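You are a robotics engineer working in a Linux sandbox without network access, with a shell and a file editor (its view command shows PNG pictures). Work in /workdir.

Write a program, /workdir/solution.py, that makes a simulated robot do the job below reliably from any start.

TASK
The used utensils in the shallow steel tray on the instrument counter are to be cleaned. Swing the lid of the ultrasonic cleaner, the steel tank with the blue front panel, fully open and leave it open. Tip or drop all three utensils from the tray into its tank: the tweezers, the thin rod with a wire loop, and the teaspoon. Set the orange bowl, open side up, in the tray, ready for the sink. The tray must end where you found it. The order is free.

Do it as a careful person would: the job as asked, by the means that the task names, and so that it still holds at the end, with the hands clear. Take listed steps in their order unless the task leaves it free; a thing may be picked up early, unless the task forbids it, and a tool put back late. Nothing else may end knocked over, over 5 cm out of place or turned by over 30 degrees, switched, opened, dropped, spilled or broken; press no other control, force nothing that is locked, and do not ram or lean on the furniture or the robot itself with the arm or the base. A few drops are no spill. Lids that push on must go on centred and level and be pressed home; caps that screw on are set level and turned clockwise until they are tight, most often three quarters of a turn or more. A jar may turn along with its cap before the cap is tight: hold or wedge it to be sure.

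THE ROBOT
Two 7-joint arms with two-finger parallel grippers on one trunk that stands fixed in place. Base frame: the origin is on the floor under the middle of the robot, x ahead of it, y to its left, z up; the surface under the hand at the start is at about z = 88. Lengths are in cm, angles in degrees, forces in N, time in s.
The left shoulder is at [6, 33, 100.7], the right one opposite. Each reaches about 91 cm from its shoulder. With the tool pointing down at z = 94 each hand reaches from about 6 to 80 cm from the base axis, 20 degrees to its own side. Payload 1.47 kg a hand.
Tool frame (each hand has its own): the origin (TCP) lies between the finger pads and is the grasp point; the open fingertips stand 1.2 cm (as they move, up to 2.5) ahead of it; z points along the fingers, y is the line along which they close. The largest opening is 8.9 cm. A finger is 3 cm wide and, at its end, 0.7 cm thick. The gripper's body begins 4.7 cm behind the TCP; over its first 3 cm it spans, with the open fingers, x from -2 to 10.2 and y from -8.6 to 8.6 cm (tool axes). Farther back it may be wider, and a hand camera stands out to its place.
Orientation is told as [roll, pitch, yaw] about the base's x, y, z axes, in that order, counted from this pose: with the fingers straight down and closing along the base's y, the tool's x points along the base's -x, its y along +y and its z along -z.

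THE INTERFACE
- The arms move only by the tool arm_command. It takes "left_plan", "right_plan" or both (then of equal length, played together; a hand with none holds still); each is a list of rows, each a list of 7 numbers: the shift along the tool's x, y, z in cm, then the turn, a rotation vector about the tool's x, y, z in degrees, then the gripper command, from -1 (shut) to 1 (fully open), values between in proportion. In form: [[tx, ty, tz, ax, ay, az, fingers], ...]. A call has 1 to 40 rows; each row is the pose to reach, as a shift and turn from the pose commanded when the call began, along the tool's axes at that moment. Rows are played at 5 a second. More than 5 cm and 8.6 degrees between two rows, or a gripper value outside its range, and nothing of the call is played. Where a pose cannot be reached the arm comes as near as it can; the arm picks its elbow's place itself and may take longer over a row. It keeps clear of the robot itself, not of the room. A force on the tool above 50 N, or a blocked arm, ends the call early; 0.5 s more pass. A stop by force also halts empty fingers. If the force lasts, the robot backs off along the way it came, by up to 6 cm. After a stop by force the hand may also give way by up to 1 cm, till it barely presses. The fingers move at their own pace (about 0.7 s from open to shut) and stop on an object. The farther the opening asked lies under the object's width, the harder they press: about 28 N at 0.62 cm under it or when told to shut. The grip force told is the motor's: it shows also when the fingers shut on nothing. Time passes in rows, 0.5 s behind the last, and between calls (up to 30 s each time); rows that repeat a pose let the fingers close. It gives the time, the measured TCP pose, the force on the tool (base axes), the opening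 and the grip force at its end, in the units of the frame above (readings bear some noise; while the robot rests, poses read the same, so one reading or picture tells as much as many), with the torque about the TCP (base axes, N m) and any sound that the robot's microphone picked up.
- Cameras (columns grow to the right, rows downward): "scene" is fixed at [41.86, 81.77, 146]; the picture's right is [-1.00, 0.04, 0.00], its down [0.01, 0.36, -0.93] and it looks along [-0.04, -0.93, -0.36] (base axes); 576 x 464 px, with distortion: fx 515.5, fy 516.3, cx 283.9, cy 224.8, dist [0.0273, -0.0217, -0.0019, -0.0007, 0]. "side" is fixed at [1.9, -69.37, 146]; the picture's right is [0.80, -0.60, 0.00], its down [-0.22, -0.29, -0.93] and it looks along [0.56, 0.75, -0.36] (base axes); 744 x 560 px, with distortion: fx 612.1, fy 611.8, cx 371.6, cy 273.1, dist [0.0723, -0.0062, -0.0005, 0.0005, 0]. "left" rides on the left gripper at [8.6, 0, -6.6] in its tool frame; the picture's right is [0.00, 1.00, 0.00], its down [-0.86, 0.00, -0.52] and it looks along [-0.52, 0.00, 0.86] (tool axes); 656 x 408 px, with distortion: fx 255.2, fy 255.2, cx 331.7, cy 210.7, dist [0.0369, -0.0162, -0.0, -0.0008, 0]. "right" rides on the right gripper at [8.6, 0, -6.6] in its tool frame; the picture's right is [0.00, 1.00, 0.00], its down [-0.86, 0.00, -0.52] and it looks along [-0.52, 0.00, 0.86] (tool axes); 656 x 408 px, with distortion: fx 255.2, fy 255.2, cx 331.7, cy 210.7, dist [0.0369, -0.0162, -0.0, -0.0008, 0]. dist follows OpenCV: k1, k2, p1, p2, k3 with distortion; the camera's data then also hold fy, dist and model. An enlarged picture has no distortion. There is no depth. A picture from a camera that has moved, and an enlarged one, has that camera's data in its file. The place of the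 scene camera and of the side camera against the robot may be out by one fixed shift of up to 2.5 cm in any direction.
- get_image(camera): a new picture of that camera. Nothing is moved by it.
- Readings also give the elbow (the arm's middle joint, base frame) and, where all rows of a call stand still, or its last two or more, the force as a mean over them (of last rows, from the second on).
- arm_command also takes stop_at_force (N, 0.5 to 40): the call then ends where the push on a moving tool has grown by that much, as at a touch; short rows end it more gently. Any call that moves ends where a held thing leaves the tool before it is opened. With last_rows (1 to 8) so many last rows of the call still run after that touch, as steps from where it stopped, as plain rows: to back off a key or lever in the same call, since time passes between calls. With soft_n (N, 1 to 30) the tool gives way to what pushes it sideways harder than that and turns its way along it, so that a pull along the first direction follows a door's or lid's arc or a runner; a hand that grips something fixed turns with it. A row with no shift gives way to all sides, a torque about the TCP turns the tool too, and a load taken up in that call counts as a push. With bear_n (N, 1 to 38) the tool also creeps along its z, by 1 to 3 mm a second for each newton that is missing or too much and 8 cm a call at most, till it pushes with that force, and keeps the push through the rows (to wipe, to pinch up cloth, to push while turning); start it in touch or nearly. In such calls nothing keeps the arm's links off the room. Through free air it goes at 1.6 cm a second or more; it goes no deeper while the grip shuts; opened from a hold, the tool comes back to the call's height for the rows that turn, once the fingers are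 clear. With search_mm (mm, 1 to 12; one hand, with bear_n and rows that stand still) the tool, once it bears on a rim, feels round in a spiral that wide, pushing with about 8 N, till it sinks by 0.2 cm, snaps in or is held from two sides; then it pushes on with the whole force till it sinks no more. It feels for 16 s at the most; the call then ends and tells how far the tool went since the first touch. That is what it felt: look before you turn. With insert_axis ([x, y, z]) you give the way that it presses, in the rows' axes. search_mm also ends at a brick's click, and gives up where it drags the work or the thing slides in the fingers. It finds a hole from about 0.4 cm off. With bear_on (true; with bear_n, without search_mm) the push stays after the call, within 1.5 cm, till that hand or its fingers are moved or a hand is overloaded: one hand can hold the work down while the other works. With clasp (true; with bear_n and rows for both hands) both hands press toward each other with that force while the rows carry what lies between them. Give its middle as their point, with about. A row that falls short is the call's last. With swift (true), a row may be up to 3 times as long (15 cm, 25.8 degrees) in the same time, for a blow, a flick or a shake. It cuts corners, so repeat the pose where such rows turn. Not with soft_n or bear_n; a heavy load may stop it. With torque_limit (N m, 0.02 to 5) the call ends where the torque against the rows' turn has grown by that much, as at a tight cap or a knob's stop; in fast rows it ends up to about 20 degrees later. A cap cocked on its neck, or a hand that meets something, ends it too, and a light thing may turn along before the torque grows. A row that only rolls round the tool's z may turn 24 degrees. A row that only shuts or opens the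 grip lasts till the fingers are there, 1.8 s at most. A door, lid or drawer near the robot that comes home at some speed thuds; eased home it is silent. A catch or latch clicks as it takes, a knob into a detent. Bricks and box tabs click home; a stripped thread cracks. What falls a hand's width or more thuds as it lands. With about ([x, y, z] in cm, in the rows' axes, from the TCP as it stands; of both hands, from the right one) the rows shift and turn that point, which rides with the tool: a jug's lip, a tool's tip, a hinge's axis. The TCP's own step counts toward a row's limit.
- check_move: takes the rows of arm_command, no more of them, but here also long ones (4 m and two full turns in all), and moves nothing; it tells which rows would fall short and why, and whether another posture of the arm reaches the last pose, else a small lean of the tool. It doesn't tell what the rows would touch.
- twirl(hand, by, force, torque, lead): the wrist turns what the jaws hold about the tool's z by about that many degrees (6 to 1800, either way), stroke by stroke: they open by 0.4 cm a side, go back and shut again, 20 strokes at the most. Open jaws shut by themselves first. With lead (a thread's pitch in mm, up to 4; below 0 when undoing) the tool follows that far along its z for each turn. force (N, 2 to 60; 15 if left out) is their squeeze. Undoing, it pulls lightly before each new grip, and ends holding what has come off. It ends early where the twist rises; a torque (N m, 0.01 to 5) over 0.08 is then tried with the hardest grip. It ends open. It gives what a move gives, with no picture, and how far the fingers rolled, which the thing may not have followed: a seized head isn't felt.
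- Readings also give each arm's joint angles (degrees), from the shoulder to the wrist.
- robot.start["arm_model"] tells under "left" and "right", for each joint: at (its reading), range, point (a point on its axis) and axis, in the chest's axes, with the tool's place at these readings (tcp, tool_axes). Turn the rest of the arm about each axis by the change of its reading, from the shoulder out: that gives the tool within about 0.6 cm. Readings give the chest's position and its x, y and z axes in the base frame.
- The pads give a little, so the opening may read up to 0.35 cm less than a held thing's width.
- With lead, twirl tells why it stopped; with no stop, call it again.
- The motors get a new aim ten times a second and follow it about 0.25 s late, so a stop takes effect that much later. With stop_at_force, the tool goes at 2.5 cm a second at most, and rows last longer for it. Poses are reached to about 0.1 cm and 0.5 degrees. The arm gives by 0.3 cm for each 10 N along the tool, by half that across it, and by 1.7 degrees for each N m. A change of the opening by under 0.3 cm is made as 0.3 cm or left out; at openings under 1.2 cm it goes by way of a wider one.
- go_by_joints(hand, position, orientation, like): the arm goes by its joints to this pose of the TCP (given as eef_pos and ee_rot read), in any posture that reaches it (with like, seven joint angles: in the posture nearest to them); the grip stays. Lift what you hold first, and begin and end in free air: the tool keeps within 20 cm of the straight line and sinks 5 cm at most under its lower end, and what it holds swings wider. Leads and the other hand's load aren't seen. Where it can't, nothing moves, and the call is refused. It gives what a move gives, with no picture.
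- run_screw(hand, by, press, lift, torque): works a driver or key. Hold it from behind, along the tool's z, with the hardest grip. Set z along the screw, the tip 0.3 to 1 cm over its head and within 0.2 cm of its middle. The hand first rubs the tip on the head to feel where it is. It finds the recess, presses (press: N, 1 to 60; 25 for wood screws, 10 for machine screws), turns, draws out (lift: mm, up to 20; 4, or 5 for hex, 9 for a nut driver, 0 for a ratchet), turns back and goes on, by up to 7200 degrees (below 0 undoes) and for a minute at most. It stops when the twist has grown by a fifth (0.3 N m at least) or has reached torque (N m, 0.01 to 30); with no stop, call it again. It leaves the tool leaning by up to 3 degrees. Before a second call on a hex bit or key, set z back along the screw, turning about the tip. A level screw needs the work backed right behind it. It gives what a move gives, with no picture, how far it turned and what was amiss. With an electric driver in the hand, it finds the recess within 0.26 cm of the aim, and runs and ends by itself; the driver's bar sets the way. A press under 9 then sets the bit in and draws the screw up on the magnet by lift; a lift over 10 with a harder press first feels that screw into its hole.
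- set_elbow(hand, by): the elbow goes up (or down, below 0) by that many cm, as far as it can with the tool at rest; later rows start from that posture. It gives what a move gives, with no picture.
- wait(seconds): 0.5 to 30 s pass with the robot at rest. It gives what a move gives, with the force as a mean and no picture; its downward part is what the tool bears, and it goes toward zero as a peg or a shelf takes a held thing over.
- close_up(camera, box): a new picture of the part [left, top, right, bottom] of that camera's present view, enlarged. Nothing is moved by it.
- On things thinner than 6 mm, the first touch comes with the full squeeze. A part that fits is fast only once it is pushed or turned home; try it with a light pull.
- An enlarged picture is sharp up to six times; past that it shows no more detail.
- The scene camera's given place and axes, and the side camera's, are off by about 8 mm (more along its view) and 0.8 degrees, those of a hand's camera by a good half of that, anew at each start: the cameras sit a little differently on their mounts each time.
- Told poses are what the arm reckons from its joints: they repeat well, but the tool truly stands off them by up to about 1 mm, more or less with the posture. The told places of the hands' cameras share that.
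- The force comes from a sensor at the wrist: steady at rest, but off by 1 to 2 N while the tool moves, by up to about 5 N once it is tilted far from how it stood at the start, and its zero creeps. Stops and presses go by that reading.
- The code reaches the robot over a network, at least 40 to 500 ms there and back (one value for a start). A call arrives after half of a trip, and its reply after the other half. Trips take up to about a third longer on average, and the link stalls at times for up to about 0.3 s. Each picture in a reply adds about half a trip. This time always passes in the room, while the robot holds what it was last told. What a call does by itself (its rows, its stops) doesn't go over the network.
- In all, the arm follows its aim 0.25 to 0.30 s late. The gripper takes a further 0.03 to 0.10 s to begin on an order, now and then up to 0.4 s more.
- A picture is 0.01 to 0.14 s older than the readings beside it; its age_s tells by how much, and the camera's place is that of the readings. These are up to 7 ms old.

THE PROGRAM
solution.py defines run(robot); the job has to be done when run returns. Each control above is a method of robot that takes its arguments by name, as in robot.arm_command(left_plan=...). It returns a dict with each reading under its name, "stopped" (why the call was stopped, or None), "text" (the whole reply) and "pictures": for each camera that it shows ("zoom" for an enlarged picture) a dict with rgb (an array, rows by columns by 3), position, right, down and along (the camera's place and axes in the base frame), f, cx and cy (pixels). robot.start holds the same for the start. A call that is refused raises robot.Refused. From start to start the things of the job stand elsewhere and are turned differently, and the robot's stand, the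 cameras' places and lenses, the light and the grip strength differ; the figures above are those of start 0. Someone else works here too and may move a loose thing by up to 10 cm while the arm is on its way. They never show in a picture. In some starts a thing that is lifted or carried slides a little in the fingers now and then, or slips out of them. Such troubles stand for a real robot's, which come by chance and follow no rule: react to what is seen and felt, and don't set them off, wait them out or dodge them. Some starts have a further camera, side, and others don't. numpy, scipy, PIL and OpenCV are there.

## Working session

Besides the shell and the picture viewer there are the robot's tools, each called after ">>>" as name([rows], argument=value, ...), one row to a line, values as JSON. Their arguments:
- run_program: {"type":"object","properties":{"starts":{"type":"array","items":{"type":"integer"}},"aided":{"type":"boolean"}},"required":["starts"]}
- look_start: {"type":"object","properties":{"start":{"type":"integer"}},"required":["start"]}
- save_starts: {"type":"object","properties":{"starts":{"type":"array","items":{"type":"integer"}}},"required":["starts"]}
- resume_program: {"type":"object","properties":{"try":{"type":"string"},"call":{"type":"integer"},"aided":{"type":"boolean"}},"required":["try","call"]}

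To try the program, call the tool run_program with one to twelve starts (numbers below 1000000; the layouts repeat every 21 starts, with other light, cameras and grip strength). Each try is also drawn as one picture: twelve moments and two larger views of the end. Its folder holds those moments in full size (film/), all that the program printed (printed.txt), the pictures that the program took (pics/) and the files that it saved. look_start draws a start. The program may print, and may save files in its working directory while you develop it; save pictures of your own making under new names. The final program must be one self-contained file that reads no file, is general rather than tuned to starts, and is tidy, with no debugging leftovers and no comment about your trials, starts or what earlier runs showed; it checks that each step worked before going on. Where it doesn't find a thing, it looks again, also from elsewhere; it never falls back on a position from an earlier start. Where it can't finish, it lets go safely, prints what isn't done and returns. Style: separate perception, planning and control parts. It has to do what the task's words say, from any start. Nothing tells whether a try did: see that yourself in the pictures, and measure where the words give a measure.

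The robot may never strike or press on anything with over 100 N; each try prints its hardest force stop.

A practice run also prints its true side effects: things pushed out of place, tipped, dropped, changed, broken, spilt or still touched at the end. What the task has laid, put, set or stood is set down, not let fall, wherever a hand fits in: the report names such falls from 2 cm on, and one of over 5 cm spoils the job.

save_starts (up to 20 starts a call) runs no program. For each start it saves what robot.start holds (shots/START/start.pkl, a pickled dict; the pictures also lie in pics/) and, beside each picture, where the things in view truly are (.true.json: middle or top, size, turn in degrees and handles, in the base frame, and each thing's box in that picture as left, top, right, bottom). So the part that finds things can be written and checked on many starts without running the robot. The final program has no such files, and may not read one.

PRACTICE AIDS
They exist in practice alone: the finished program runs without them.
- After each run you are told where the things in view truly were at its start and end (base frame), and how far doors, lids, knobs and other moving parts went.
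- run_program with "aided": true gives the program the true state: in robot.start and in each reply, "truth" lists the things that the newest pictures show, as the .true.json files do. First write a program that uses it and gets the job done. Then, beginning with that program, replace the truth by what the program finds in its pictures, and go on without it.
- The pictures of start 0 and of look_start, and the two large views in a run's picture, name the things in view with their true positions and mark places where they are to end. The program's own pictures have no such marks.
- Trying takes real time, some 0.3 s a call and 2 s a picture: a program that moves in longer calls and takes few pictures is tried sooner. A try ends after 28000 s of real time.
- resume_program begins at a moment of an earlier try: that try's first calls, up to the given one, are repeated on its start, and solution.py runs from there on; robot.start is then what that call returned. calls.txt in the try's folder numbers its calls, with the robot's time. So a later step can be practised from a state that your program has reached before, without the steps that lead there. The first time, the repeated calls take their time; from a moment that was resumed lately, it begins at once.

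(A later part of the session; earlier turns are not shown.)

```bash
cd /workdir; mkdir -p tools; cat > tools/summ.py <<'E'
import json,glob,pickle,sys
import numpy as np
for s in range(int(sys.argv[1]),int(sys.argv[2])):
    T={}
    for f in glob.glob(f'shots/{s}/pics/*.true.json'):
        for t in json.load(open(f))['things']: T[t['name']]=t
    d=pickle.load(open(f'shots/{s}/start.pkl','rb'))
    print('==',s,list(d['pictures']),d['left_eef_pos'],d['right_eef_pos'],d['chest position'], d['pictures']['right']['rgb'].shape, d['pictures']['right']['f'])
    for n in sorted(T):
        t=T[n]
        if 'dial' in n or 'button' in n: continue
        print('  ',n[-14:].ljust(14),{k:v for k,v in t.items() if k not in('name','box','moves','tilt','now')})
E
python3 tools/summ.py 0 23
```

```text
== 0 ['scene', 'right', 'left', 'side'] [29.16, 13.44, 131.11] [27.36, -16.63, 131.07] [0.0, 0.01, 100.7] (408, 656, 3) 255.2
   ange mask bowl {'centre': [38.6, 15.1, 90.6], 'size': [11.6, 11.3, 5.3], 'yaw': -147.0, 'foot_top_z': [88.0, 93.3]}
   teaspoon       {'centre': [29.5, -5.0, 89.1], 'size': [14.0, 2.9, 1.4], 'yaw': 90.0, 'foot_top_z': [88.4, 89.8], 'handles': [[29.5, -6.9, 89.1]]}
   asonic cleaner {'centre': [58.0, -5.0, 97.0], 'size': [26.6, 16.6, 18.0], 'yaw': -90.0, 'foot_top_z': [88.0, 106.0]}
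   ic cleaner lid {'centre': [57.9, -5.0, 106.5], 'handles': [[53.0, -5.0, 108.7]], 'axis': [0.0, 1.0, 0.0], 'pivot': [66.5, -5.0, 106.6], 'shut_open': [0.0, 100.0]}
   used extractor {'centre': [31.5, -5.0, 88.7], 'size': [12.0, 0.6, 0.6], 'yaw': 93.0, 'foot_top_z': [88.4, 89.0]}
   nstrument tray {'centre': [34.0, -5.0, 89.2], 'size': [20.0, 13.0, 2.5], 'yaw': 90.0, 'foot_top_z': [88.0, 90.5]}
   used tweezers  {'centre': [36.5, -5.0, 88.8], 'size': [9.6, 1.0, 0.8], 'yaw': 93.0, 'foot_top_z': [88.4, 89.2]}
== 1 ['scene', 'right', 'left', 'side'] [31.13, 7.81, 131.15] [29.15, -13.36, 131.18] [-0.01, 0.0, 100.7] (408, 656, 3) 255.2
   ange mask bowl {'centre': [35.1, 15.5, 90.6], 'size': [11.6, 11.3, 5.3], 'yaw': 47.0, 'foot_top_z': [88.0, 93.3]}
   teaspoon       {'centre': [34.5, -5.0, 89.1], 'size': [14.0, 2.9, 1.4], 'yaw': 90.0, 'foot_top_z': [88.4, 89.8], 'handles': [[34.5, -6.9, 89.1]]}
   asonic cleaner {'centre': [61.8, -8.7, 97.0], 'size': [26.6, 16.6, 18.0], 'yaw': -97.0, 'foot_top_z': [88.0, 106.0]}
   ic cleaner lid {'centre': [61.7, -8.7, 106.5], 'handles': [[56.8, -8.1, 108.7]], 'axis': [0.11, 0.99, 0.0], 'pivot': [70.2, -9.6, 106.6], 'shut_open': [0.0, 100.0]}
   used extractor {'centre': [36.5, -5.0, 88.7], 'size': [12.0, 0.6, 0.6], 'yaw': 93.0, 'foot_top_z': [88.4, 89.0]}
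   nstrument tray {'centre': [39.0, -5.0, 89.2], 'size': [20.0, 13.0, 2.5], 'yaw': 90.0, 'foot_top_z': [88.0, 90.5]}
   used tweezers  {'centre': [41.5, -5.0, 88.8], 'size': [9.6, 1.0, 0.8], 'yaw': 93.0, 'foot_top_z': [88.4, 89.2]}
== 2 ['scene', 'right', 'left', 'side'] [29.17, 13.11, 131.21] [29.48, -12.61, 131.18] [-0.01, 0.0, 100.72] (408, 656, 3) 255.2
   ange mask bowl {'centre': [32.8, 16.6, 90.6], 'size': [11.6, 11.3, 5.3], 'yaw': -11.0, 'foot_top_z': [88.0, 93.3]}
   teaspoon       {'centre': [29.5, -5.0, 89.1], 'size': [14.0, 2.9, 1.4], 'yaw': 90.0, 'foot_top_z': [88.4, 89.8], 'handles': [[29.5, -6.9, 89.1]]}
   asonic cleaner {'centre': [57.7, -2.3, 97.0], 'size': [26.6, 16.6, 18.0], 'yaw': -82.0, 'foot_top_z': [88.0, 106.0]}
   ic cleaner lid {'centre': [57.6, -2.3, 106.5], 'handles': [[52.7, -2.9, 108.7]], 'axis': [-0.13, 0.99, 0.0], 'pivot': [66.1, -1.2, 106.6], 'shut_open': [0.0, 100.0]}
   used extractor {'centre': [31.5, -5.0, 88.7], 'size': [12.0, 0.6, 0.6], 'yaw': 93.0, 'foot_top_z': [88.4, 89.0]}
   nstrument tray {'centre': [34.0, -5.0, 89.2], 'size': [20.0, 13.0, 2.5], 'yaw': 90.0, 'foot_top_z': [88.0, 90.5]}
   used tweezers  {'centre': [36.5, -5.0, 88.8], 'size': [9.6, 1.0, 0.8], 'yaw': 93.0, 'foot_top_z': [88.4, 89.2]}
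== 3 ['scene', 'right', 'left', 'side'] [30.35, 10.31, 131.19] [29.93, -11.35, 131.17] [0.01, -0.0, 100.69] (408, 656, 3) 255.2
   ange mask bowl {'centre': [40.7, 24.7, 90.6], 'size': [11.6, 11.3, 5.3], 'yaw': -164.0, 'foot_top_z': [88.0, 93.3]}
   teaspoon       {'centre': [29.5, -5.0, 89.1], 'size': [14.0, 2.9, 1.4], 'yaw': 90.0, 'foot_top_z': [88.4, 89.8], 'handles': [[29.5, -6.9, 89.1]]}
   asonic cleaner {'centre': [58.2, -0.3, 97.0], 'size': [26.6, 16.6, 18.0], 'yaw': -161.0, 'foot_top_z': [88.0, 106.0]}
   ic cleaner lid {'centre': [58.2, -0.1, 106.5], 'handles': [[56.6, 4.4, 108.7]], 'axis': [0.94, 0.33, 0.0], 'pivot': [61.0, -8.3, 106.6], 'shut_open': [0.0, 100.0]}
   used extractor {'centre': [31.5, -5.0, 88.7], 'size': [12.0, 0.6, 0.6], 'yaw': 93.0, 'foot_top_z': [88.4, 89.0]}
   nstrument tray {'centre': [34.0, -5.0, 89.2], 'size': [20.0, 13.0, 2.5], 'yaw': 90.0, 'foot_top_z': [88.0, 90.5]}
   used tweezers  {'centre': [36.5, -5.0, 88.8], 'size': [9.6, 1.0, 0.8], 'yaw': 93.0, 'foot_top_z': [88.4, 89.2]}
== 4 ['scene', 'right', 'left', 'side'] [28.47, 14.65, 131.15] [28.63, -14.51, 131.14] [-0.01, 0.01, 100.7] (408, 656, 3) 255.2
   ange mask bowl {'centre': [40.2, 22.2, 90.6], 'size': [11.6, 11.3, 5.3], 'yaw': 53.0, 'foot_top_z': [88.0, 93.3]}
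   teaspoon       {'centre': [29.5, 0.0, 89.1], 'size': [14.0, 2.9, 1.4], 'yaw': 90.0, 'foot_top_z': [88.4, 89.8], 'handles': [[29.5, -1.9, 89.1]]}
   asonic cleaner {'centre': [54.4, -7.5, 97.0], 'size': [26.6, 16.6, 18.0], 'yaw': -103.0, 'foot_top_z': [88.0, 106.0]}
   ic cleaner lid {'centre': [54.3, -7.5, 106.5], 'handles': [[49.5, -6.3, 108.7]], 'axis': [0.23, 0.97, 0.0], 'pivot': [62.7, -9.5, 106.6], 'shut_open': [0.0, 100.0]}
   used extractor {'centre': [31.5, 0.0, 88.7], 'size': [12.0, 0.6, 0.6], 'yaw': 93.0, 'foot_top_z': [88.4, 89.0]}
   nstrument tray {'centre': [34.0, 0.0, 89.2], 'size': [20.0, 13.0, 2.5], 'yaw': 90.0, 'foot_top_z': [88.0, 90.5]}
   used tweezers  {'centre': [36.5, 0.0, 88.8], 'size': [9.6, 1.0, 0.8], 'yaw': 93.0, 'foot_top_z': [88.4, 89.2]}
== 5 ['scene', 'right', 'left', 'side'] [30.15, 10.67, 131.23] [29.96, -11.42, 131.18] [-0.0, -0.0, 100.71] (408, 656, 3) 255.2
   ange mask bowl {'centre': [37.2, 20.3, 90.6], 'size': [11.6, 11.3, 5.3], 'yaw': -113.0, 'foot_top_z': [88.0, 93.3]}
   teaspoon       {'centre': [29.5, -5.0, 89.1], 'size': [14.0, 2.9, 1.4], 'yaw': 90.0, 'foot_top_z': [88.4, 89.8], 'handles': [[29.5, -6.9, 89.1]]}
   asonic cleaner {'centre': [58.8, -2.6, 97.0], 'size': [26.6, 16.6, 18.0], 'yaw': -176.0, 'foot_top_z': [88.0, 106.0]}
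   ic cleaner lid {'centre': [58.8, -2.5, 106.5], 'handles': [[58.5, 2.4, 108.7]], 'axis': [1.0, 0.06, 0.0], 'pivot': [59.4, -11.1, 106.6], 'shut_open': [0.0, 100.0]}
   used extractor {'centre': [31.5, -5.0, 88.7], 'size': [12.0, 0.6, 0.6], 'yaw': 93.0, 'foot_top_z': [88.4, 89.0]}
   nstrument tray {'centre': [34.0, -5.0, 89.2], 'size': [20.0, 13.0, 2.5], 'yaw': 90.0, 'foot_top_z': [88.0, 90.5]}
   used tweezers  {'centre': [36.5, -5.0, 88.8], 'size': [9.6, 1.0, 0.8], 'yaw': 93.0, 'foot_top_z': [88.4, 89.2]}
== 6 ['scene', 'right', 'left', 'side'] [30.71, 9.07, 131.24] [27.86, -15.77, 131.17] [0.0, -0.0, 100.71] (408, 656, 3) 255.2
   ange mask bowl {'centre': [40.9, 22.1, 90.6], 'size': [11.6, 11.3, 5.3], 'yaw': 116.0, 'foot_top_z': [88.0, 93.3]}
   teaspoon       {'centre': [34.5, -5.0, 89.1], 'size': [14.0, 2.9, 1.4], 'yaw': 90.0, 'foot_top_z': [88.4, 89.8], 'handles': [[34.5, -6.9, 89.1]]}
   asonic cleaner {'centre': [57.4, -4.4, 97.0], 'size': [26.6, 16.6, 18.0], 'yaw': -93.0, 'foot_top_z': [88.0, 106.0]}
   ic cleaner lid {'centre': [57.3, -4.4, 106.5], 'handles': [[52.4, -4.1, 108.7]], 'axis': [0.05, 1.0, 0.0], 'pivot': [65.9, -4.8, 106.6], 'shut_open': [0.0, 100.0]}
   used extractor {'centre': [36.5, -5.0, 88.7], 'size': [12.0, 0.6, 0.6], 'yaw': 93.0, 'foot_top_z': [88.4, 89.0]}
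   nstrument tray {'centre': [39.0, -5.0, 89.2], 'size': [20.0, 13.0, 2.5], 'yaw': 90.0, 'foot_top_z': [88.0, 90.5]}
   used tweezers  {'centre': [41.5, -5.0, 88.8], 'size': [9.6, 1.0, 0.8], 'yaw': 93.0, 'foot_top_z': [88.4, 89.2]}
== 7 ['scene', 'right', 'left', 'side'] [30.52, 9.58, 133.55] [32.71, -33.03, 122.99] [-0.01, -0.0, 100.69] (408, 656, 3) 255.2
   ange mask bowl {'centre': [32.7, 20.6, 90.6], 'size': [11.6, 11.3, 5.3], 'yaw': -151.0, 'foot_top_z': [88.0, 93.3]}
   teaspoon       {'centre': [29.5, -5.0, 89.1], 'size': [14.0, 2.9, 1.4], 'yaw': 90.0, 'foot_top_z': [88.4, 89.8], 'handles': [[29.5, -6.9, 89.1]]}
   asonic cleaner {'centre': [51.7, -8.3, 97.0], 'size': [26.6, 16.6, 18.0], 'yaw': -91.0, 'foot_top_z': [88.0, 106.0]}
   ic cleaner lid {'centre': [51.6, -8.3, 106.5], 'handles': [[46.7, -8.2, 108.7]], 'axis': [0.01, 1.0, 0.0], 'pivot': [60.2, -8.4, 106.6], 'shut_open': [0.0, 100.0]}
   used extractor {'centre': [31.5, -5.0, 88.7], 'size': [12.0, 0.6, 0.6], 'yaw': 93.0, 'foot_top_z': [88.4, 89.0]}
   nstrument tray {'centre': [34.0, -5.0, 89.2], 'size': [20.0, 13.0, 2.5], 'yaw': 90.0, 'foot_top_z': [88.0, 90.5]}
   used tweezers  {'centre': [36.5, -5.0, 88.8], 'size': [9.6, 1.0, 0.8], 'yaw': 93.0, 'foot_top_z': [88.4, 89.2]}
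== 8 ['scene', 'right', 'left', 'side'] [29.67, 12.09, 131.18] [30.38, -10.23, 131.17] [-0.0, -0.01, 100.69] (408, 656, 3) 255.2
   ange mask bowl {'centre': [40.9, 17.4, 90.6], 'size': [11.6, 11.3, 5.3], 'yaw': -148.0, 'foot_top_z': [88.0, 93.3]}
   teaspoon       {'centre': [34.5, -5.0, 89.1], 'size': [14.0, 2.9, 1.4], 'yaw': 90.0, 'foot_top_z': [88.4, 89.8], 'handles': [[34.5, -6.9, 89.1]]}
   asonic cleaner {'centre': [64.7, 2.3, 97.0], 'size': [26.6, 16.6, 18.0], 'yaw': -178.0, 'foot_top_z': [88.0, 106.0]}
   ic cleaner lid {'centre': [64.7, 2.5, 106.5], 'handles': [[64.6, 7.3, 108.7]], 'axis': [1.0, 0.03, 0.0], 'pivot': [65.0, -6.2, 106.6], 'shut_open': [0.0, 100.0]}
   used extractor {'centre': [36.5, -5.0, 88.7], 'size': [12.0, 0.6, 0.6], 'yaw': 93.0, 'foot_top_z': [88.4, 89.0]}
   nstrument tray {'centre': [39.0, -5.0, 89.2], 'size': [20.0, 13.0, 2.5], 'yaw': 90.0, 'foot_top_z': [88.0, 90.5]}
   used tweezers  {'centre': [41.5, -5.0, 88.8], 'size': [9.6, 1.0, 0.8], 'yaw': 93.0, 'foot_top_z': [88.4, 89.2]}
== 9 ['scene', 'right', 'left', 'side'] [31.61, 5.47, 131.19] [27.76, -16.11, 131.19] [-0.0, 0.01, 100.69] (408, 656, 3) 255.2
   ange mask bowl {'centre': [44.6, 16.3, 90.6], 'size': [11.6, 11.3, 5.3], 'yaw': 5.0, 'foot_top_z': [88.0, 93.3]}
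   teaspoon       {'centre': [29.5, -5.0, 89.1], 'size': [14.0, 2.9, 1.4], 'yaw': 90.0, 'foot_top_z': [88.4, 89.8], 'handles': [[29.5, -6.9, 89.1]]}
   asonic cleaner {'centre': [57.8, -16.5, 97.0], 'size': [26.6, 16.6, 18.0], 'yaw': -99.0, 'foot_top_z': [88.0, 106.0]}
   ic cleaner lid {'centre': [57.7, -16.5, 106.5], 'handles': [[52.9, -15.7, 108.7]], 'axis': [0.16, 0.99, 0.0], 'pivot': [66.2, -17.8, 106.6], 'shut_open': [0.0, 100.0]}
   used extractor {'centre': [31.5, -5.0, 88.7], 'size': [12.0, 0.6, 0.6], 'yaw': 93.0, 'foot_top_z': [88.4, 89.0]}
   nstrument tray {'centre': [34.0, -5.0, 89.2], 'size': [20.0, 13.0, 2.5], 'yaw': 90.0, 'foot_top_z': [88.0, 90.5]}
   used tweezers  {'centre': [36.5, -5.0, 88.8], 'size': [9.6, 1.0, 0.8], 'yaw': 93.0, 'foot_top_z': [88.4, 89.2]}
== 10 ['scene', 'right', 'left', 'side'] [29.96, 11.35, 131.18] [32.72, -33.01, 131.18] [0.01, -0.0, 100.7] (408, 656, 3) 255.2
   ange mask bowl {'centre': [37.0, 25.5, 90.6], 'size': [11.6, 11.3, 5.3], 'yaw': 51.0, 'foot_top_z': [88.0, 93.3]}
   teaspoon       {'centre': [29.5, 0.0, 89.1], 'size': [14.0, 2.9, 1.4], 'yaw': 90.0, 'foot_top_z': [88.4, 89.8], 'handles': [[29.5, -1.9, 89.1]]}
   asonic cleaner {'centre': [55.8, -2.4, 97.0], 'size': [26.6, 16.6, 18.0], 'yaw': -91.0, 'foot_top_z': [88.0, 106.0]}
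   ic cleaner lid {'centre': [55.7, -2.4, 106.5], 'handles': [[50.8, -2.3, 108.7]], 'axis': [0.02, 1.0, 0.0], 'pivot': [64.3, -2.6, 106.6], 'shut_open': [0.0, 100.0]}
   used extractor {'centre': [31.5, 0.0, 88.7], 'size': [12.0, 0.6, 0.6], 'yaw': 93.0, 'foot_top_z': [88.4, 89.0]}
   nstrument tray {'centre': [34.0, 0.0, 89.2], 'size': [20.0, 13.0, 2.5], 'yaw': 90.0, 'foot_top_z': [88.0, 90.5]}
   used tweezers  {'centre': [36.5, 0.0, 88.8], 'size': [9.6, 1.0, 0.8], 'yaw': 93.0, 'foot_top_z': [88.4, 89.2]}
== 11 ['scene', 'right', 'left', 'side'] [31.48, 5.94, 131.21] [26.31, -18.28, 133.92] [0.0, 0.0, 100.7] (408, 656, 3) 255.2
   ange mask bowl {'centre': [36.6, 19.4, 90.6], 'size': [11.6, 11.3, 5.3], 'yaw': 106.0, 'foot_top_z': [88.0, 93.3]}
   teaspoon       {'centre': [34.5, -10.0, 89.1], 'size': [14.0, 2.9, 1.4], 'yaw': 90.0, 'foot_top_z': [88.4, 89.8], 'handles': [[34.5, -11.9, 89.1]]}
   asonic cleaner {'centre': [62.4, -16.2, 97.0], 'size': [26.6, 16.6, 18.0], 'yaw': -102.0, 'foot_top_z': [88.0, 106.0]}
   ic cleaner lid {'centre': [62.3, -16.1, 106.5], 'handles': [[57.5, -15.1, 108.7]], 'axis': [0.21, 0.98, 0.0], 'pivot': [70.7, -18.0, 106.6], 'shut_open': [0.0, 100.0]}
   used extractor {'centre': [36.5, -10.0, 88.7], 'size': [12.0, 0.6, 0.6], 'yaw': 93.0, 'foot_top_z': [88.4, 89.0]}
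   nstrument tray {'centre': [39.0, -10.0, 89.2], 'size': [20.0, 13.0, 2.5], 'yaw': 90.0, 'foot_top_z': [88.0, 90.5]}
   used tweezers  {'centre': [41.5, -10.0, 88.8], 'size': [9.6, 1.0, 0.8], 'yaw': 93.0, 'foot_top_z': [88.4, 89.2]}
== 12 ['scene', 'right', 'left', 'side'] [28.47, 14.51, 131.08] [32.69, -33.09, 131.08] [0.0, -0.0, 100.69] (408, 656, 3) 255.2
   ange mask bowl {'centre': [35.1, 29.1, 90.6], 'size': [11.6, 11.3, 5.3], 'yaw': 150.0, 'foot_top_z': [88.0, 93.3]}
   teaspoon       {'centre': [29.5, 0.0, 89.1], 'size': [14.0, 2.9, 1.4], 'yaw': 90.0, 'foot_top_z': [88.4, 89.8], 'handles': [[29.5, -1.9, 89.1]]}
   asonic cleaner {'centre': [58.0, 0.0, 97.0], 'size': [26.6, 16.6, 18.0], 'yaw': -90.0, 'foot_top_z': [88.0, 106.0]}
   ic cleaner lid {'centre': [57.9, 0.0, 106.5], 'handles': [[53.0, 0.0, 108.7]], 'axis': [0.0, 1.0, 0.0], 'pivot': [66.5, 0.0, 106.6], 'shut_open': [0.0, 100.0]}
   used extractor {'centre': [31.5, 0.0, 88.7], 'size': [12.0, 0.6, 0.6], 'yaw': 93.0, 'foot_top_z': [88.4, 89.0]}
   nstrument tray {'centre': [34.0, 0.0, 89.2], 'size': [20.0, 13.0, 2.5], 'yaw': 90.0, 'foot_top_z': [88.0, 90.5]}
   used tweezers  {'centre': [36.5, 0.0, 88.8], 'size': [9.6, 1.0, 0.8], 'yaw': 93.0, 'foot_top_z': [88.4, 89.2]}
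== 13 ['scene', 'right', 'left', 'side'] [29.31, 12.94, 131.22] [29.64, -12.1, 131.16] [-0.01, -0.01, 100.7] (408, 656, 3) 255.2
   ange mask bowl {'centre': [35.3, 19.0, 90.6], 'size': [11.6, 11.3, 5.3], 'yaw': 69.0, 'foot_top_z': [88.0, 93.3]}
   teaspoon       {'centre': [29.5, 0.0, 89.1], 'size': [14.0, 2.9, 1.4], 'yaw': 90.0, 'foot_top_z': [88.4, 89.8], 'handles': [[29.5, -1.9, 89.1]]}
   asonic cleaner {'centre': [59.0, -4.9, 97.0], 'size': [26.6, 16.6, 18.0], 'yaw': -99.0, 'foot_top_z': [88.0, 106.0]}
   ic cleaner lid {'centre': [58.9, -4.9, 106.5], 'handles': [[54.1, -4.1, 108.7]], 'axis': [0.15, 0.99, 0.0], 'pivot': [67.4, -6.2, 106.6], 'shut_open': [0.0, 100.0]}
   used extractor {'centre': [31.5, 0.0, 88.7], 'size': [12.0, 0.6, 0.6], 'yaw': 93.0, 'foot_top_z': [88.4, 89.0]}
   nstrument tray {'centre': [34.0, 0.0, 89.2], 'size': [20.0, 13.0, 2.5], 'yaw': 90.0, 'foot_top_z': [88.0, 90.5]}
   used tweezers  {'centre': [36.5, 0.0, 88.8], 'size': [9.6, 1.0, 0.8], 'yaw': 93.0, 'foot_top_z': [88.4, 89.2]}
== 14 ['scene', 'right', 'left', 'side'] [29.38, 12.78, 131.21] [32.68, -32.98, 131.19] [0.01, -0.01, 100.71] (408, 656, 3) 255.2
   ange mask bowl {'centre': [35.2, 21.3, 90.6], 'size': [11.6, 11.3, 5.3], 'yaw': -130.0, 'foot_top_z': [88.0, 93.3]}
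   teaspoon       {'centre': [29.5, -5.0, 89.1], 'size': [14.0, 2.9, 1.4], 'yaw': 90.0, 'foot_top_z': [88.4, 89.8], 'handles': [[29.5, -6.9, 89.1]]}
   asonic cleaner {'centre': [57.3, -2.1, 97.0], 'size': [26.6, 16.6, 18.0], 'yaw': -174.0, 'foot_top_z': [88.0, 106.0]}
   ic cleaner lid {'centre': [57.3, -1.9, 106.5], 'handles': [[56.8, 2.9, 108.7]], 'axis': [0.99, 0.11, 0.0], 'pivot': [58.2, -10.5, 106.6], 'shut_open': [0.0, 100.0]}
   used extractor {'centre': [31.5, -5.0, 88.7], 'size': [12.0, 0.6, 0.6], 'yaw': 93.0, 'foot_top_z': [88.4, 89.0]}
   nstrument tray {'centre': [34.0, -5.0, 89.2], 'size': [20.0, 13.0, 2.5], 'yaw': 90.0, 'foot_top_z': [88.0, 90.5]}
   used tweezers  {'centre': [36.5, -5.0, 88.8], 'size': [9.6, 1.0, 0.8], 'yaw': 93.0, 'foot_top_z': [88.4, 89.2]}
== 15 ['scene', 'right', 'left', 'side'] [29.79, 11.8, 131.18] [29.36, -12.82, 131.19] [-0.01, 0.02, 100.7] (408, 656, 3) 255.2
   ange mask bowl {'centre': [29.1, 18.8, 90.6], 'size': [11.6, 11.3, 5.3], 'yaw': 42.0, 'foot_top_z': [88.0, 93.3]}
   teaspoon       {'centre': [29.5, -5.0, 89.1], 'size': [14.0, 2.9, 1.4], 'yaw': 90.0, 'foot_top_z': [88.4, 89.8], 'handles': [[29.5, -6.9, 89.1]]}
   asonic cleaner {'centre': [58.1, -8.7, 97.0], 'size': [26.6, 16.6, 18.0], 'yaw': -99.0, 'foot_top_z': [88.0, 106.0]}
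   ic cleaner lid {'centre': [58.0, -8.7, 106.5], 'handles': [[53.2, -7.9, 108.7]], 'axis': [0.16, 0.99, 0.0], 'pivot': [66.5, -10.1, 106.6], 'shut_open': [0.0, 100.0]}
   used extractor {'centre': [31.5, -5.0, 88.7], 'size': [12.0, 0.6, 0.6], 'yaw': 93.0, 'foot_top_z': [88.4, 89.0]}
   nstrument tray {'centre': [34.0, -5.0, 89.2], 'size': [20.0, 13.0, 2.5], 'yaw': 90.0, 'foot_top_z': [88.0, 90.5]}
   used tweezers  {'centre': [36.5, -5.0, 88.8], 'size': [9.6, 1.0, 0.8], 'yaw': 93.0, 'foot_top_z': [88.4, 89.2]}
== 16 ['scene', 'right', 'left', 'side'] [27.53, 16.41, 131.22] [30.18, -10.76, 131.14] [0.01, 0.01, 100.7] (408, 656, 3) 255.2
   ange mask bowl {'centre': [45.4, 27.2, 90.6], 'size': [11.6, 11.3, 5.3], 'yaw': 47.0, 'foot_top_z': [88.0, 93.3]}
   teaspoon       {'centre': [29.5, 0.0, 89.1], 'size': [14.0, 2.9, 1.4], 'yaw': 90.0, 'foot_top_z': [88.4, 89.8], 'handles': [[29.5, -1.9, 89.1]]}
   asonic cleaner {'centre': [57.5, -2.6, 97.0], 'size': [26.6, 16.6, 18.0], 'yaw': -73.0, 'foot_top_z': [88.0, 106.0]}
   ic cleaner lid {'centre': [57.4, -2.6, 106.5], 'handles': [[52.7, -4.1, 108.7]], 'axis': [-0.3, 0.95, 0.0], 'pivot': [65.6, 0.0, 106.6], 'shut_open': [0.0, 100.0]}
   used extractor {'centre': [31.5, 0.0, 88.7], 'size': [12.0, 0.6, 0.6], 'yaw': 93.0, 'foot_top_z': [88.4, 89.0]}
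   nstrument tray {'centre': [34.0, 0.0, 89.2], 'size': [20.0, 13.0, 2.5], 'yaw': 90.0, 'foot_top_z': [88.0, 90.5]}
   used tweezers  {'centre': [36.5, 0.0, 88.8], 'size': [9.6, 1.0, 0.8], 'yaw': 93.0, 'foot_top_z': [88.4, 89.2]}
== 17 ['scene', 'right', 'left', 'side'] [32.01, 1.67, 131.15] [24.73, -20.37, 131.14] [0.02, -0.0, 100.7] (408, 656, 3) 255.2
   ange mask bowl {'centre': [40.4, 13.3, 90.6], 'size': [11.6, 11.3, 5.3], 'yaw': 14.0, 'foot_top_z': [88.0, 93.3]}
   teaspoon       {'centre': [34.5, -10.0, 89.1], 'size': [14.0, 2.9, 1.4], 'yaw': 90.0, 'foot_top_z': [88.4, 89.8], 'handles': [[34.5, -11.9, 89.1]]}
   asonic cleaner {'centre': [58.3, -21.3, 97.0], 'size': [26.6, 16.6, 18.0], 'yaw': -102.0, 'foot_top_z': [88.0, 106.0]}
   ic cleaner lid {'centre': [58.2, -21.2, 106.5], 'handles': [[53.4, -20.2, 108.7]], 'axis': [0.21, 0.98, 0.0], 'pivot': [66.6, -23.0, 106.6], 'shut_open': [0.0, 100.0]}
   used extractor {'centre': [36.5, -10.0, 88.7], 'size': [12.0, 0.6, 0.6], 'yaw': 93.0, 'foot_top_z': [88.4, 89.0]}
   nstrument tray {'centre': [39.0, -10.0, 89.2], 'size': [20.0, 13.0, 2.5], 'yaw': 90.0, 'foot_top_z': [88.0, 90.5]}
   used tweezers  {'centre': [41.5, -10.0, 88.8], 'size': [9.6, 1.0, 0.8], 'yaw': 93.0, 'foot_top_z': [88.4, 89.2]}
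== 18 ['scene', 'right', 'left', 'side'] [29.72, 12.02, 131.2] [32.69, -33.07, 122.97] [0.0, -0.0, 100.7] (408, 656, 3) 255.2
   ange mask bowl {'centre': [37.2, 24.0, 90.6], 'size': [11.6, 11.3, 5.3], 'yaw': 61.0, 'foot_top_z': [88.0, 93.3]}
   teaspoon       {'centre': [29.5, -5.0, 89.1], 'size': [14.0, 2.9, 1.4], 'yaw': 90.0, 'foot_top_z': [88.4, 89.8], 'handles': [[29.5, -6.9, 89.1]]}
   asonic cleaner {'centre': [59.0, -1.3, 97.0], 'size': [26.6, 16.6, 18.0], 'yaw': -12.0, 'foot_top_z': [88.0, 106.0]}
   ic cleaner lid {'centre': [58.9, -1.5, 106.5], 'handles': [[57.9, -6.2, 108.7]], 'axis': [-0.98, 0.21, 0.0], 'pivot': [60.7, 7.0, 106.6], 'shut_open': [0.0, 100.0]}
   used extractor {'centre': [31.5, -5.0, 88.7], 'size': [12.0, 0.6, 0.6], 'yaw': 93.0, 'foot_top_z': [88.4, 89.0]}
   nstrument tray {'centre': [34.0, -5.0, 89.2], 'size': [20.0, 13.0, 2.5], 'yaw': 90.0, 'foot_top_z': [88.0, 90.5]}
   used tweezers  {'centre': [36.5, -5.0, 88.8], 'size': [9.6, 1.0, 0.8], 'yaw': 93.0, 'foot_top_z': [88.4, 89.2]}
== 19 ['scene', 'right', 'left', 'side'] [29.65, 12.15, 133.63] [27.54, -16.42, 131.06] [0.01, 0.0, 100.69] (408, 656, 3) 255.2
   ange mask bowl {'centre': [27.6, 16.9, 90.6], 'size': [11.6, 11.3, 5.3], 'yaw': -33.0, 'foot_top_z': [88.0, 93.3]}
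   teaspoon       {'centre': [29.5, -5.0, 89.1], 'size': [14.0, 2.9, 1.4], 'yaw': 90.0, 'foot_top_z': [88.4, 89.8], 'handles': [[29.5, -6.9, 89.1]]}
   asonic cleaner {'centre': [58.0, -5.0, 97.0], 'size': [26.6, 16.6, 18.0], 'yaw': -90.0, 'foot_top_z': [88.0, 106.0]}
   ic cleaner lid {'centre': [57.9, -5.0, 106.5], 'handles': [[53.0, -5.0, 108.7]], 'axis': [0.0, 1.0, 0.0], 'pivot': [66.5, -5.0, 106.6], 'shut_open': [0.0, 100.0]}
   used extractor {'centre': [31.5, -5.0, 88.7], 'size': [12.0, 0.6, 0.6], 'yaw': 93.0, 'foot_top_z': [88.4, 89.0]}
   nstrument tray {'centre': [34.0, -5.0, 89.2], 'size': [20.0, 13.0, 2.5], 'yaw': 90.0, 'foot_top_z': [88.0, 90.5]}
   used tweezers  {'centre': [36.5, -5.0, 88.8], 'size': [9.6, 1.0, 0.8], 'yaw': 93.0, 'foot_top_z': [88.4, 89.2]}
== 20 ['scene', 'right', 'left', 'side'] [30.8, 8.81, 131.17] [26.6, -17.92, 131.18] [0.0, 0.0, 100.72] (408, 656, 3) 255.2
   ange mask bowl {'centre': [45.8, 15.3, 90.6], 'size': [11.6, 11.3, 5.3], 'yaw': -9.0, 'foot_top_z': [88.0, 93.3]}
   teaspoon       {'centre': [34.5, -5.0, 89.1], 'size': [14.0, 2.9, 1.4], 'yaw': 90.0, 'foot_top_z': [88.4, 89.8], 'handles': [[34.5, -6.9, 89.1]]}
   asonic cleaner {'centre': [61.9, -11.8, 97.0], 'size': [26.6, 16.6, 18.0], 'yaw': -107.0, 'foot_top_z': [88.0, 106.0]}
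   ic cleaner lid {'centre': [61.8, -11.7, 106.5], 'handles': [[57.1, -10.3, 108.7]], 'axis': [0.29, 0.96, 0.0], 'pivot': [70.0, -14.3, 106.6], 'shut_open': [0.0, 100.0]}
   used extractor {'centre': [36.5, -5.0, 88.7], 'size': [12.0, 0.6, 0.6], 'yaw': 93.0, 'foot_top_z': [88.4, 89.0]}
   nstrument tray {'centre': [39.0, -5.0, 89.2], 'size': [20.0, 13.0, 2.5], 'yaw': 90.0, 'foot_top_z': [88.0, 90.5]}
   used tweezers  {'centre': [41.5, -5.0, 88.8], 'size': [9.6, 1.0, 0.8], 'yaw': 93.0, 'foot_top_z': [88.4, 89.2]}
== 21 ['scene', 'right', 'left', 'side'] [29.64, 12.12, 131.13] [28.24, -15.12, 131.05] [0.01, 0.01, 100.69] (408, 656, 3) 255.2
   ange mask bowl {'centre': [38.6, 15.1, 90.6], 'size': [11.6, 11.3, 5.3], 'yaw': -147.0, 'foot_top_z': [88.0, 93.3]}
   teaspoon       {'centre': [29.5, -5.0, 89.1], 'size': [14.0, 2.9, 1.4], 'yaw': 90.0, 'foot_top_z': [88.4, 89.8], 'handles': [[29.5, -6.9, 89.1]]}
   asonic cleaner {'centre': [58.0, -5.0, 97.0], 'size': [26.6, 16.6, 18.0], 'yaw': -90.0, 'foot_top_z': [88.0, 106.0]}
   ic cleaner lid {'centre': [57.9, -5.0, 106.5], 'handles': [[53.0, -5.0, 108.7]], 'axis': [0.0, 1.0, 0.0], 'pivot': [66.5, -5.0, 106.6], 'shut_open': [0.0, 100.0]}
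   used extractor {'centre': [31.5, -5.0, 88.7], 'size': [12.0, 0.6, 0.6], 'yaw': 93.0, 'foot_top_z': [88.4, 89.0]}
   nstrument tray {'centre': [34.0, -5.0, 89.2], 'size': [20.0, 13.0, 2.5], 'yaw': 90.0, 'foot_top_z': [88.0, 90.5]}
   used tweezers  {'centre': [36.5, -5.0, 88.8], 'size': [9.6, 1.0, 0.8], 'yaw': 93.0, 'foot_top_z': [88.4, 89.2]}
== 22 ['scene', 'right', 'left', 'side'] [30.77, 8.92, 131.15] [27.14, -17.03, 131.2] [0.01, 0.02, 100.71] (408, 656, 3) 255.2
   ange mask bowl {'centre': [35.1, 15.5, 90.6], 'size': [11.6, 11.3, 5.3], 'yaw': 47.0, 'foot_top_z': [88.0, 93.3]}
   teaspoon       {'centre': [34.5, -5.0, 89.1], 'size': [14.0, 2.9, 1.4], 'yaw': 90.0, 'foot_top_z': [88.4, 89.8], 'handles': [[34.5, -6.9, 89.1]]}
   asonic cleaner {'centre': [61.8, -8.7, 97.0], 'size': [26.6, 16.6, 18.0], 'yaw': -97.0, 'foot_top_z': [88.0, 106.0]}
   ic cleaner lid {'centre': [61.7, -8.7, 106.5], 'handles': [[56.8, -8.1, 108.7]], 'axis': [0.11, 0.99, 0.0], 'pivot': [70.2, -9.6, 106.6], 'shut_open': [0.0, 100.0]}
   used extractor {'centre': [36.5, -5.0, 88.7], 'size': [12.0, 0.6, 0.6], 'yaw': 93.0, 'foot_top_z': [88.4, 89.0]}
   nstrument tray {'centre': [39.0, -5.0, 89.2], 'size': [20.0, 13.0, 2.5], 'yaw': 90.0, 'foot_top_z': [88.0, 90.5]}
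   used tweezers  {'centre': [41.5, -5.0, 88.8], 'size': [9.6, 1.0, 0.8], 'yaw': 93.0, 'foot_top_z': [88.4, 89.2]}
```

```bash
cd /workdir; cat > tools/mont.py <<'E'
import sys,cv2,numpy as np
def mont(files,out,cols=3,w=656,labels=None):
    ims=[]
    for i,f in enumerate(files):
        im=cv2.imread(f) if isinstance(f,str) else f
        h=int(im.shape[0]*w/im.shape[1]); im=cv2.resize(im,(w,h),interpolation=cv2.INTER_AREA if w<im.shape[1] else cv2.INTER_CUBIC)
        cv2.putText(im,labels[i] if labels else (f[-30:] if isinstance(f,str) else str(i)),(4,16),0,0.5,(0,255,255),1)
        ims.append(im)
    H=max(i.shape[0] for i in ims)
    ims=[np.pad(i,((0,H-i.shape[0]),(0,0),(0,0))) for i in ims]
    while len(ims)%cols: ims.append(np.zeros_like(ims[0]))
    cv2.imwrite(out,np.vstack([np.hstack(ims[i:i+cols]) for i in range(0,len(ims),cols)]))
if __name__=='__main__':
    mont(sys.argv[4:],sys.argv[1],int(sys.argv[2]),int(sys.argv[3]))
E
mkdir -p v; python3 tools/mont.py v/m1.png 3 656 shots/{1,2,3,4,5,6,7,8,9,10,11,12}/pics/000_right.png; python3 tools/mont.py v/m2.png 4 480 shots/{1,2,3,4,5,6,7,8,9,10,11,12}/pics/000_scene.png
```

```text
(no output)
```

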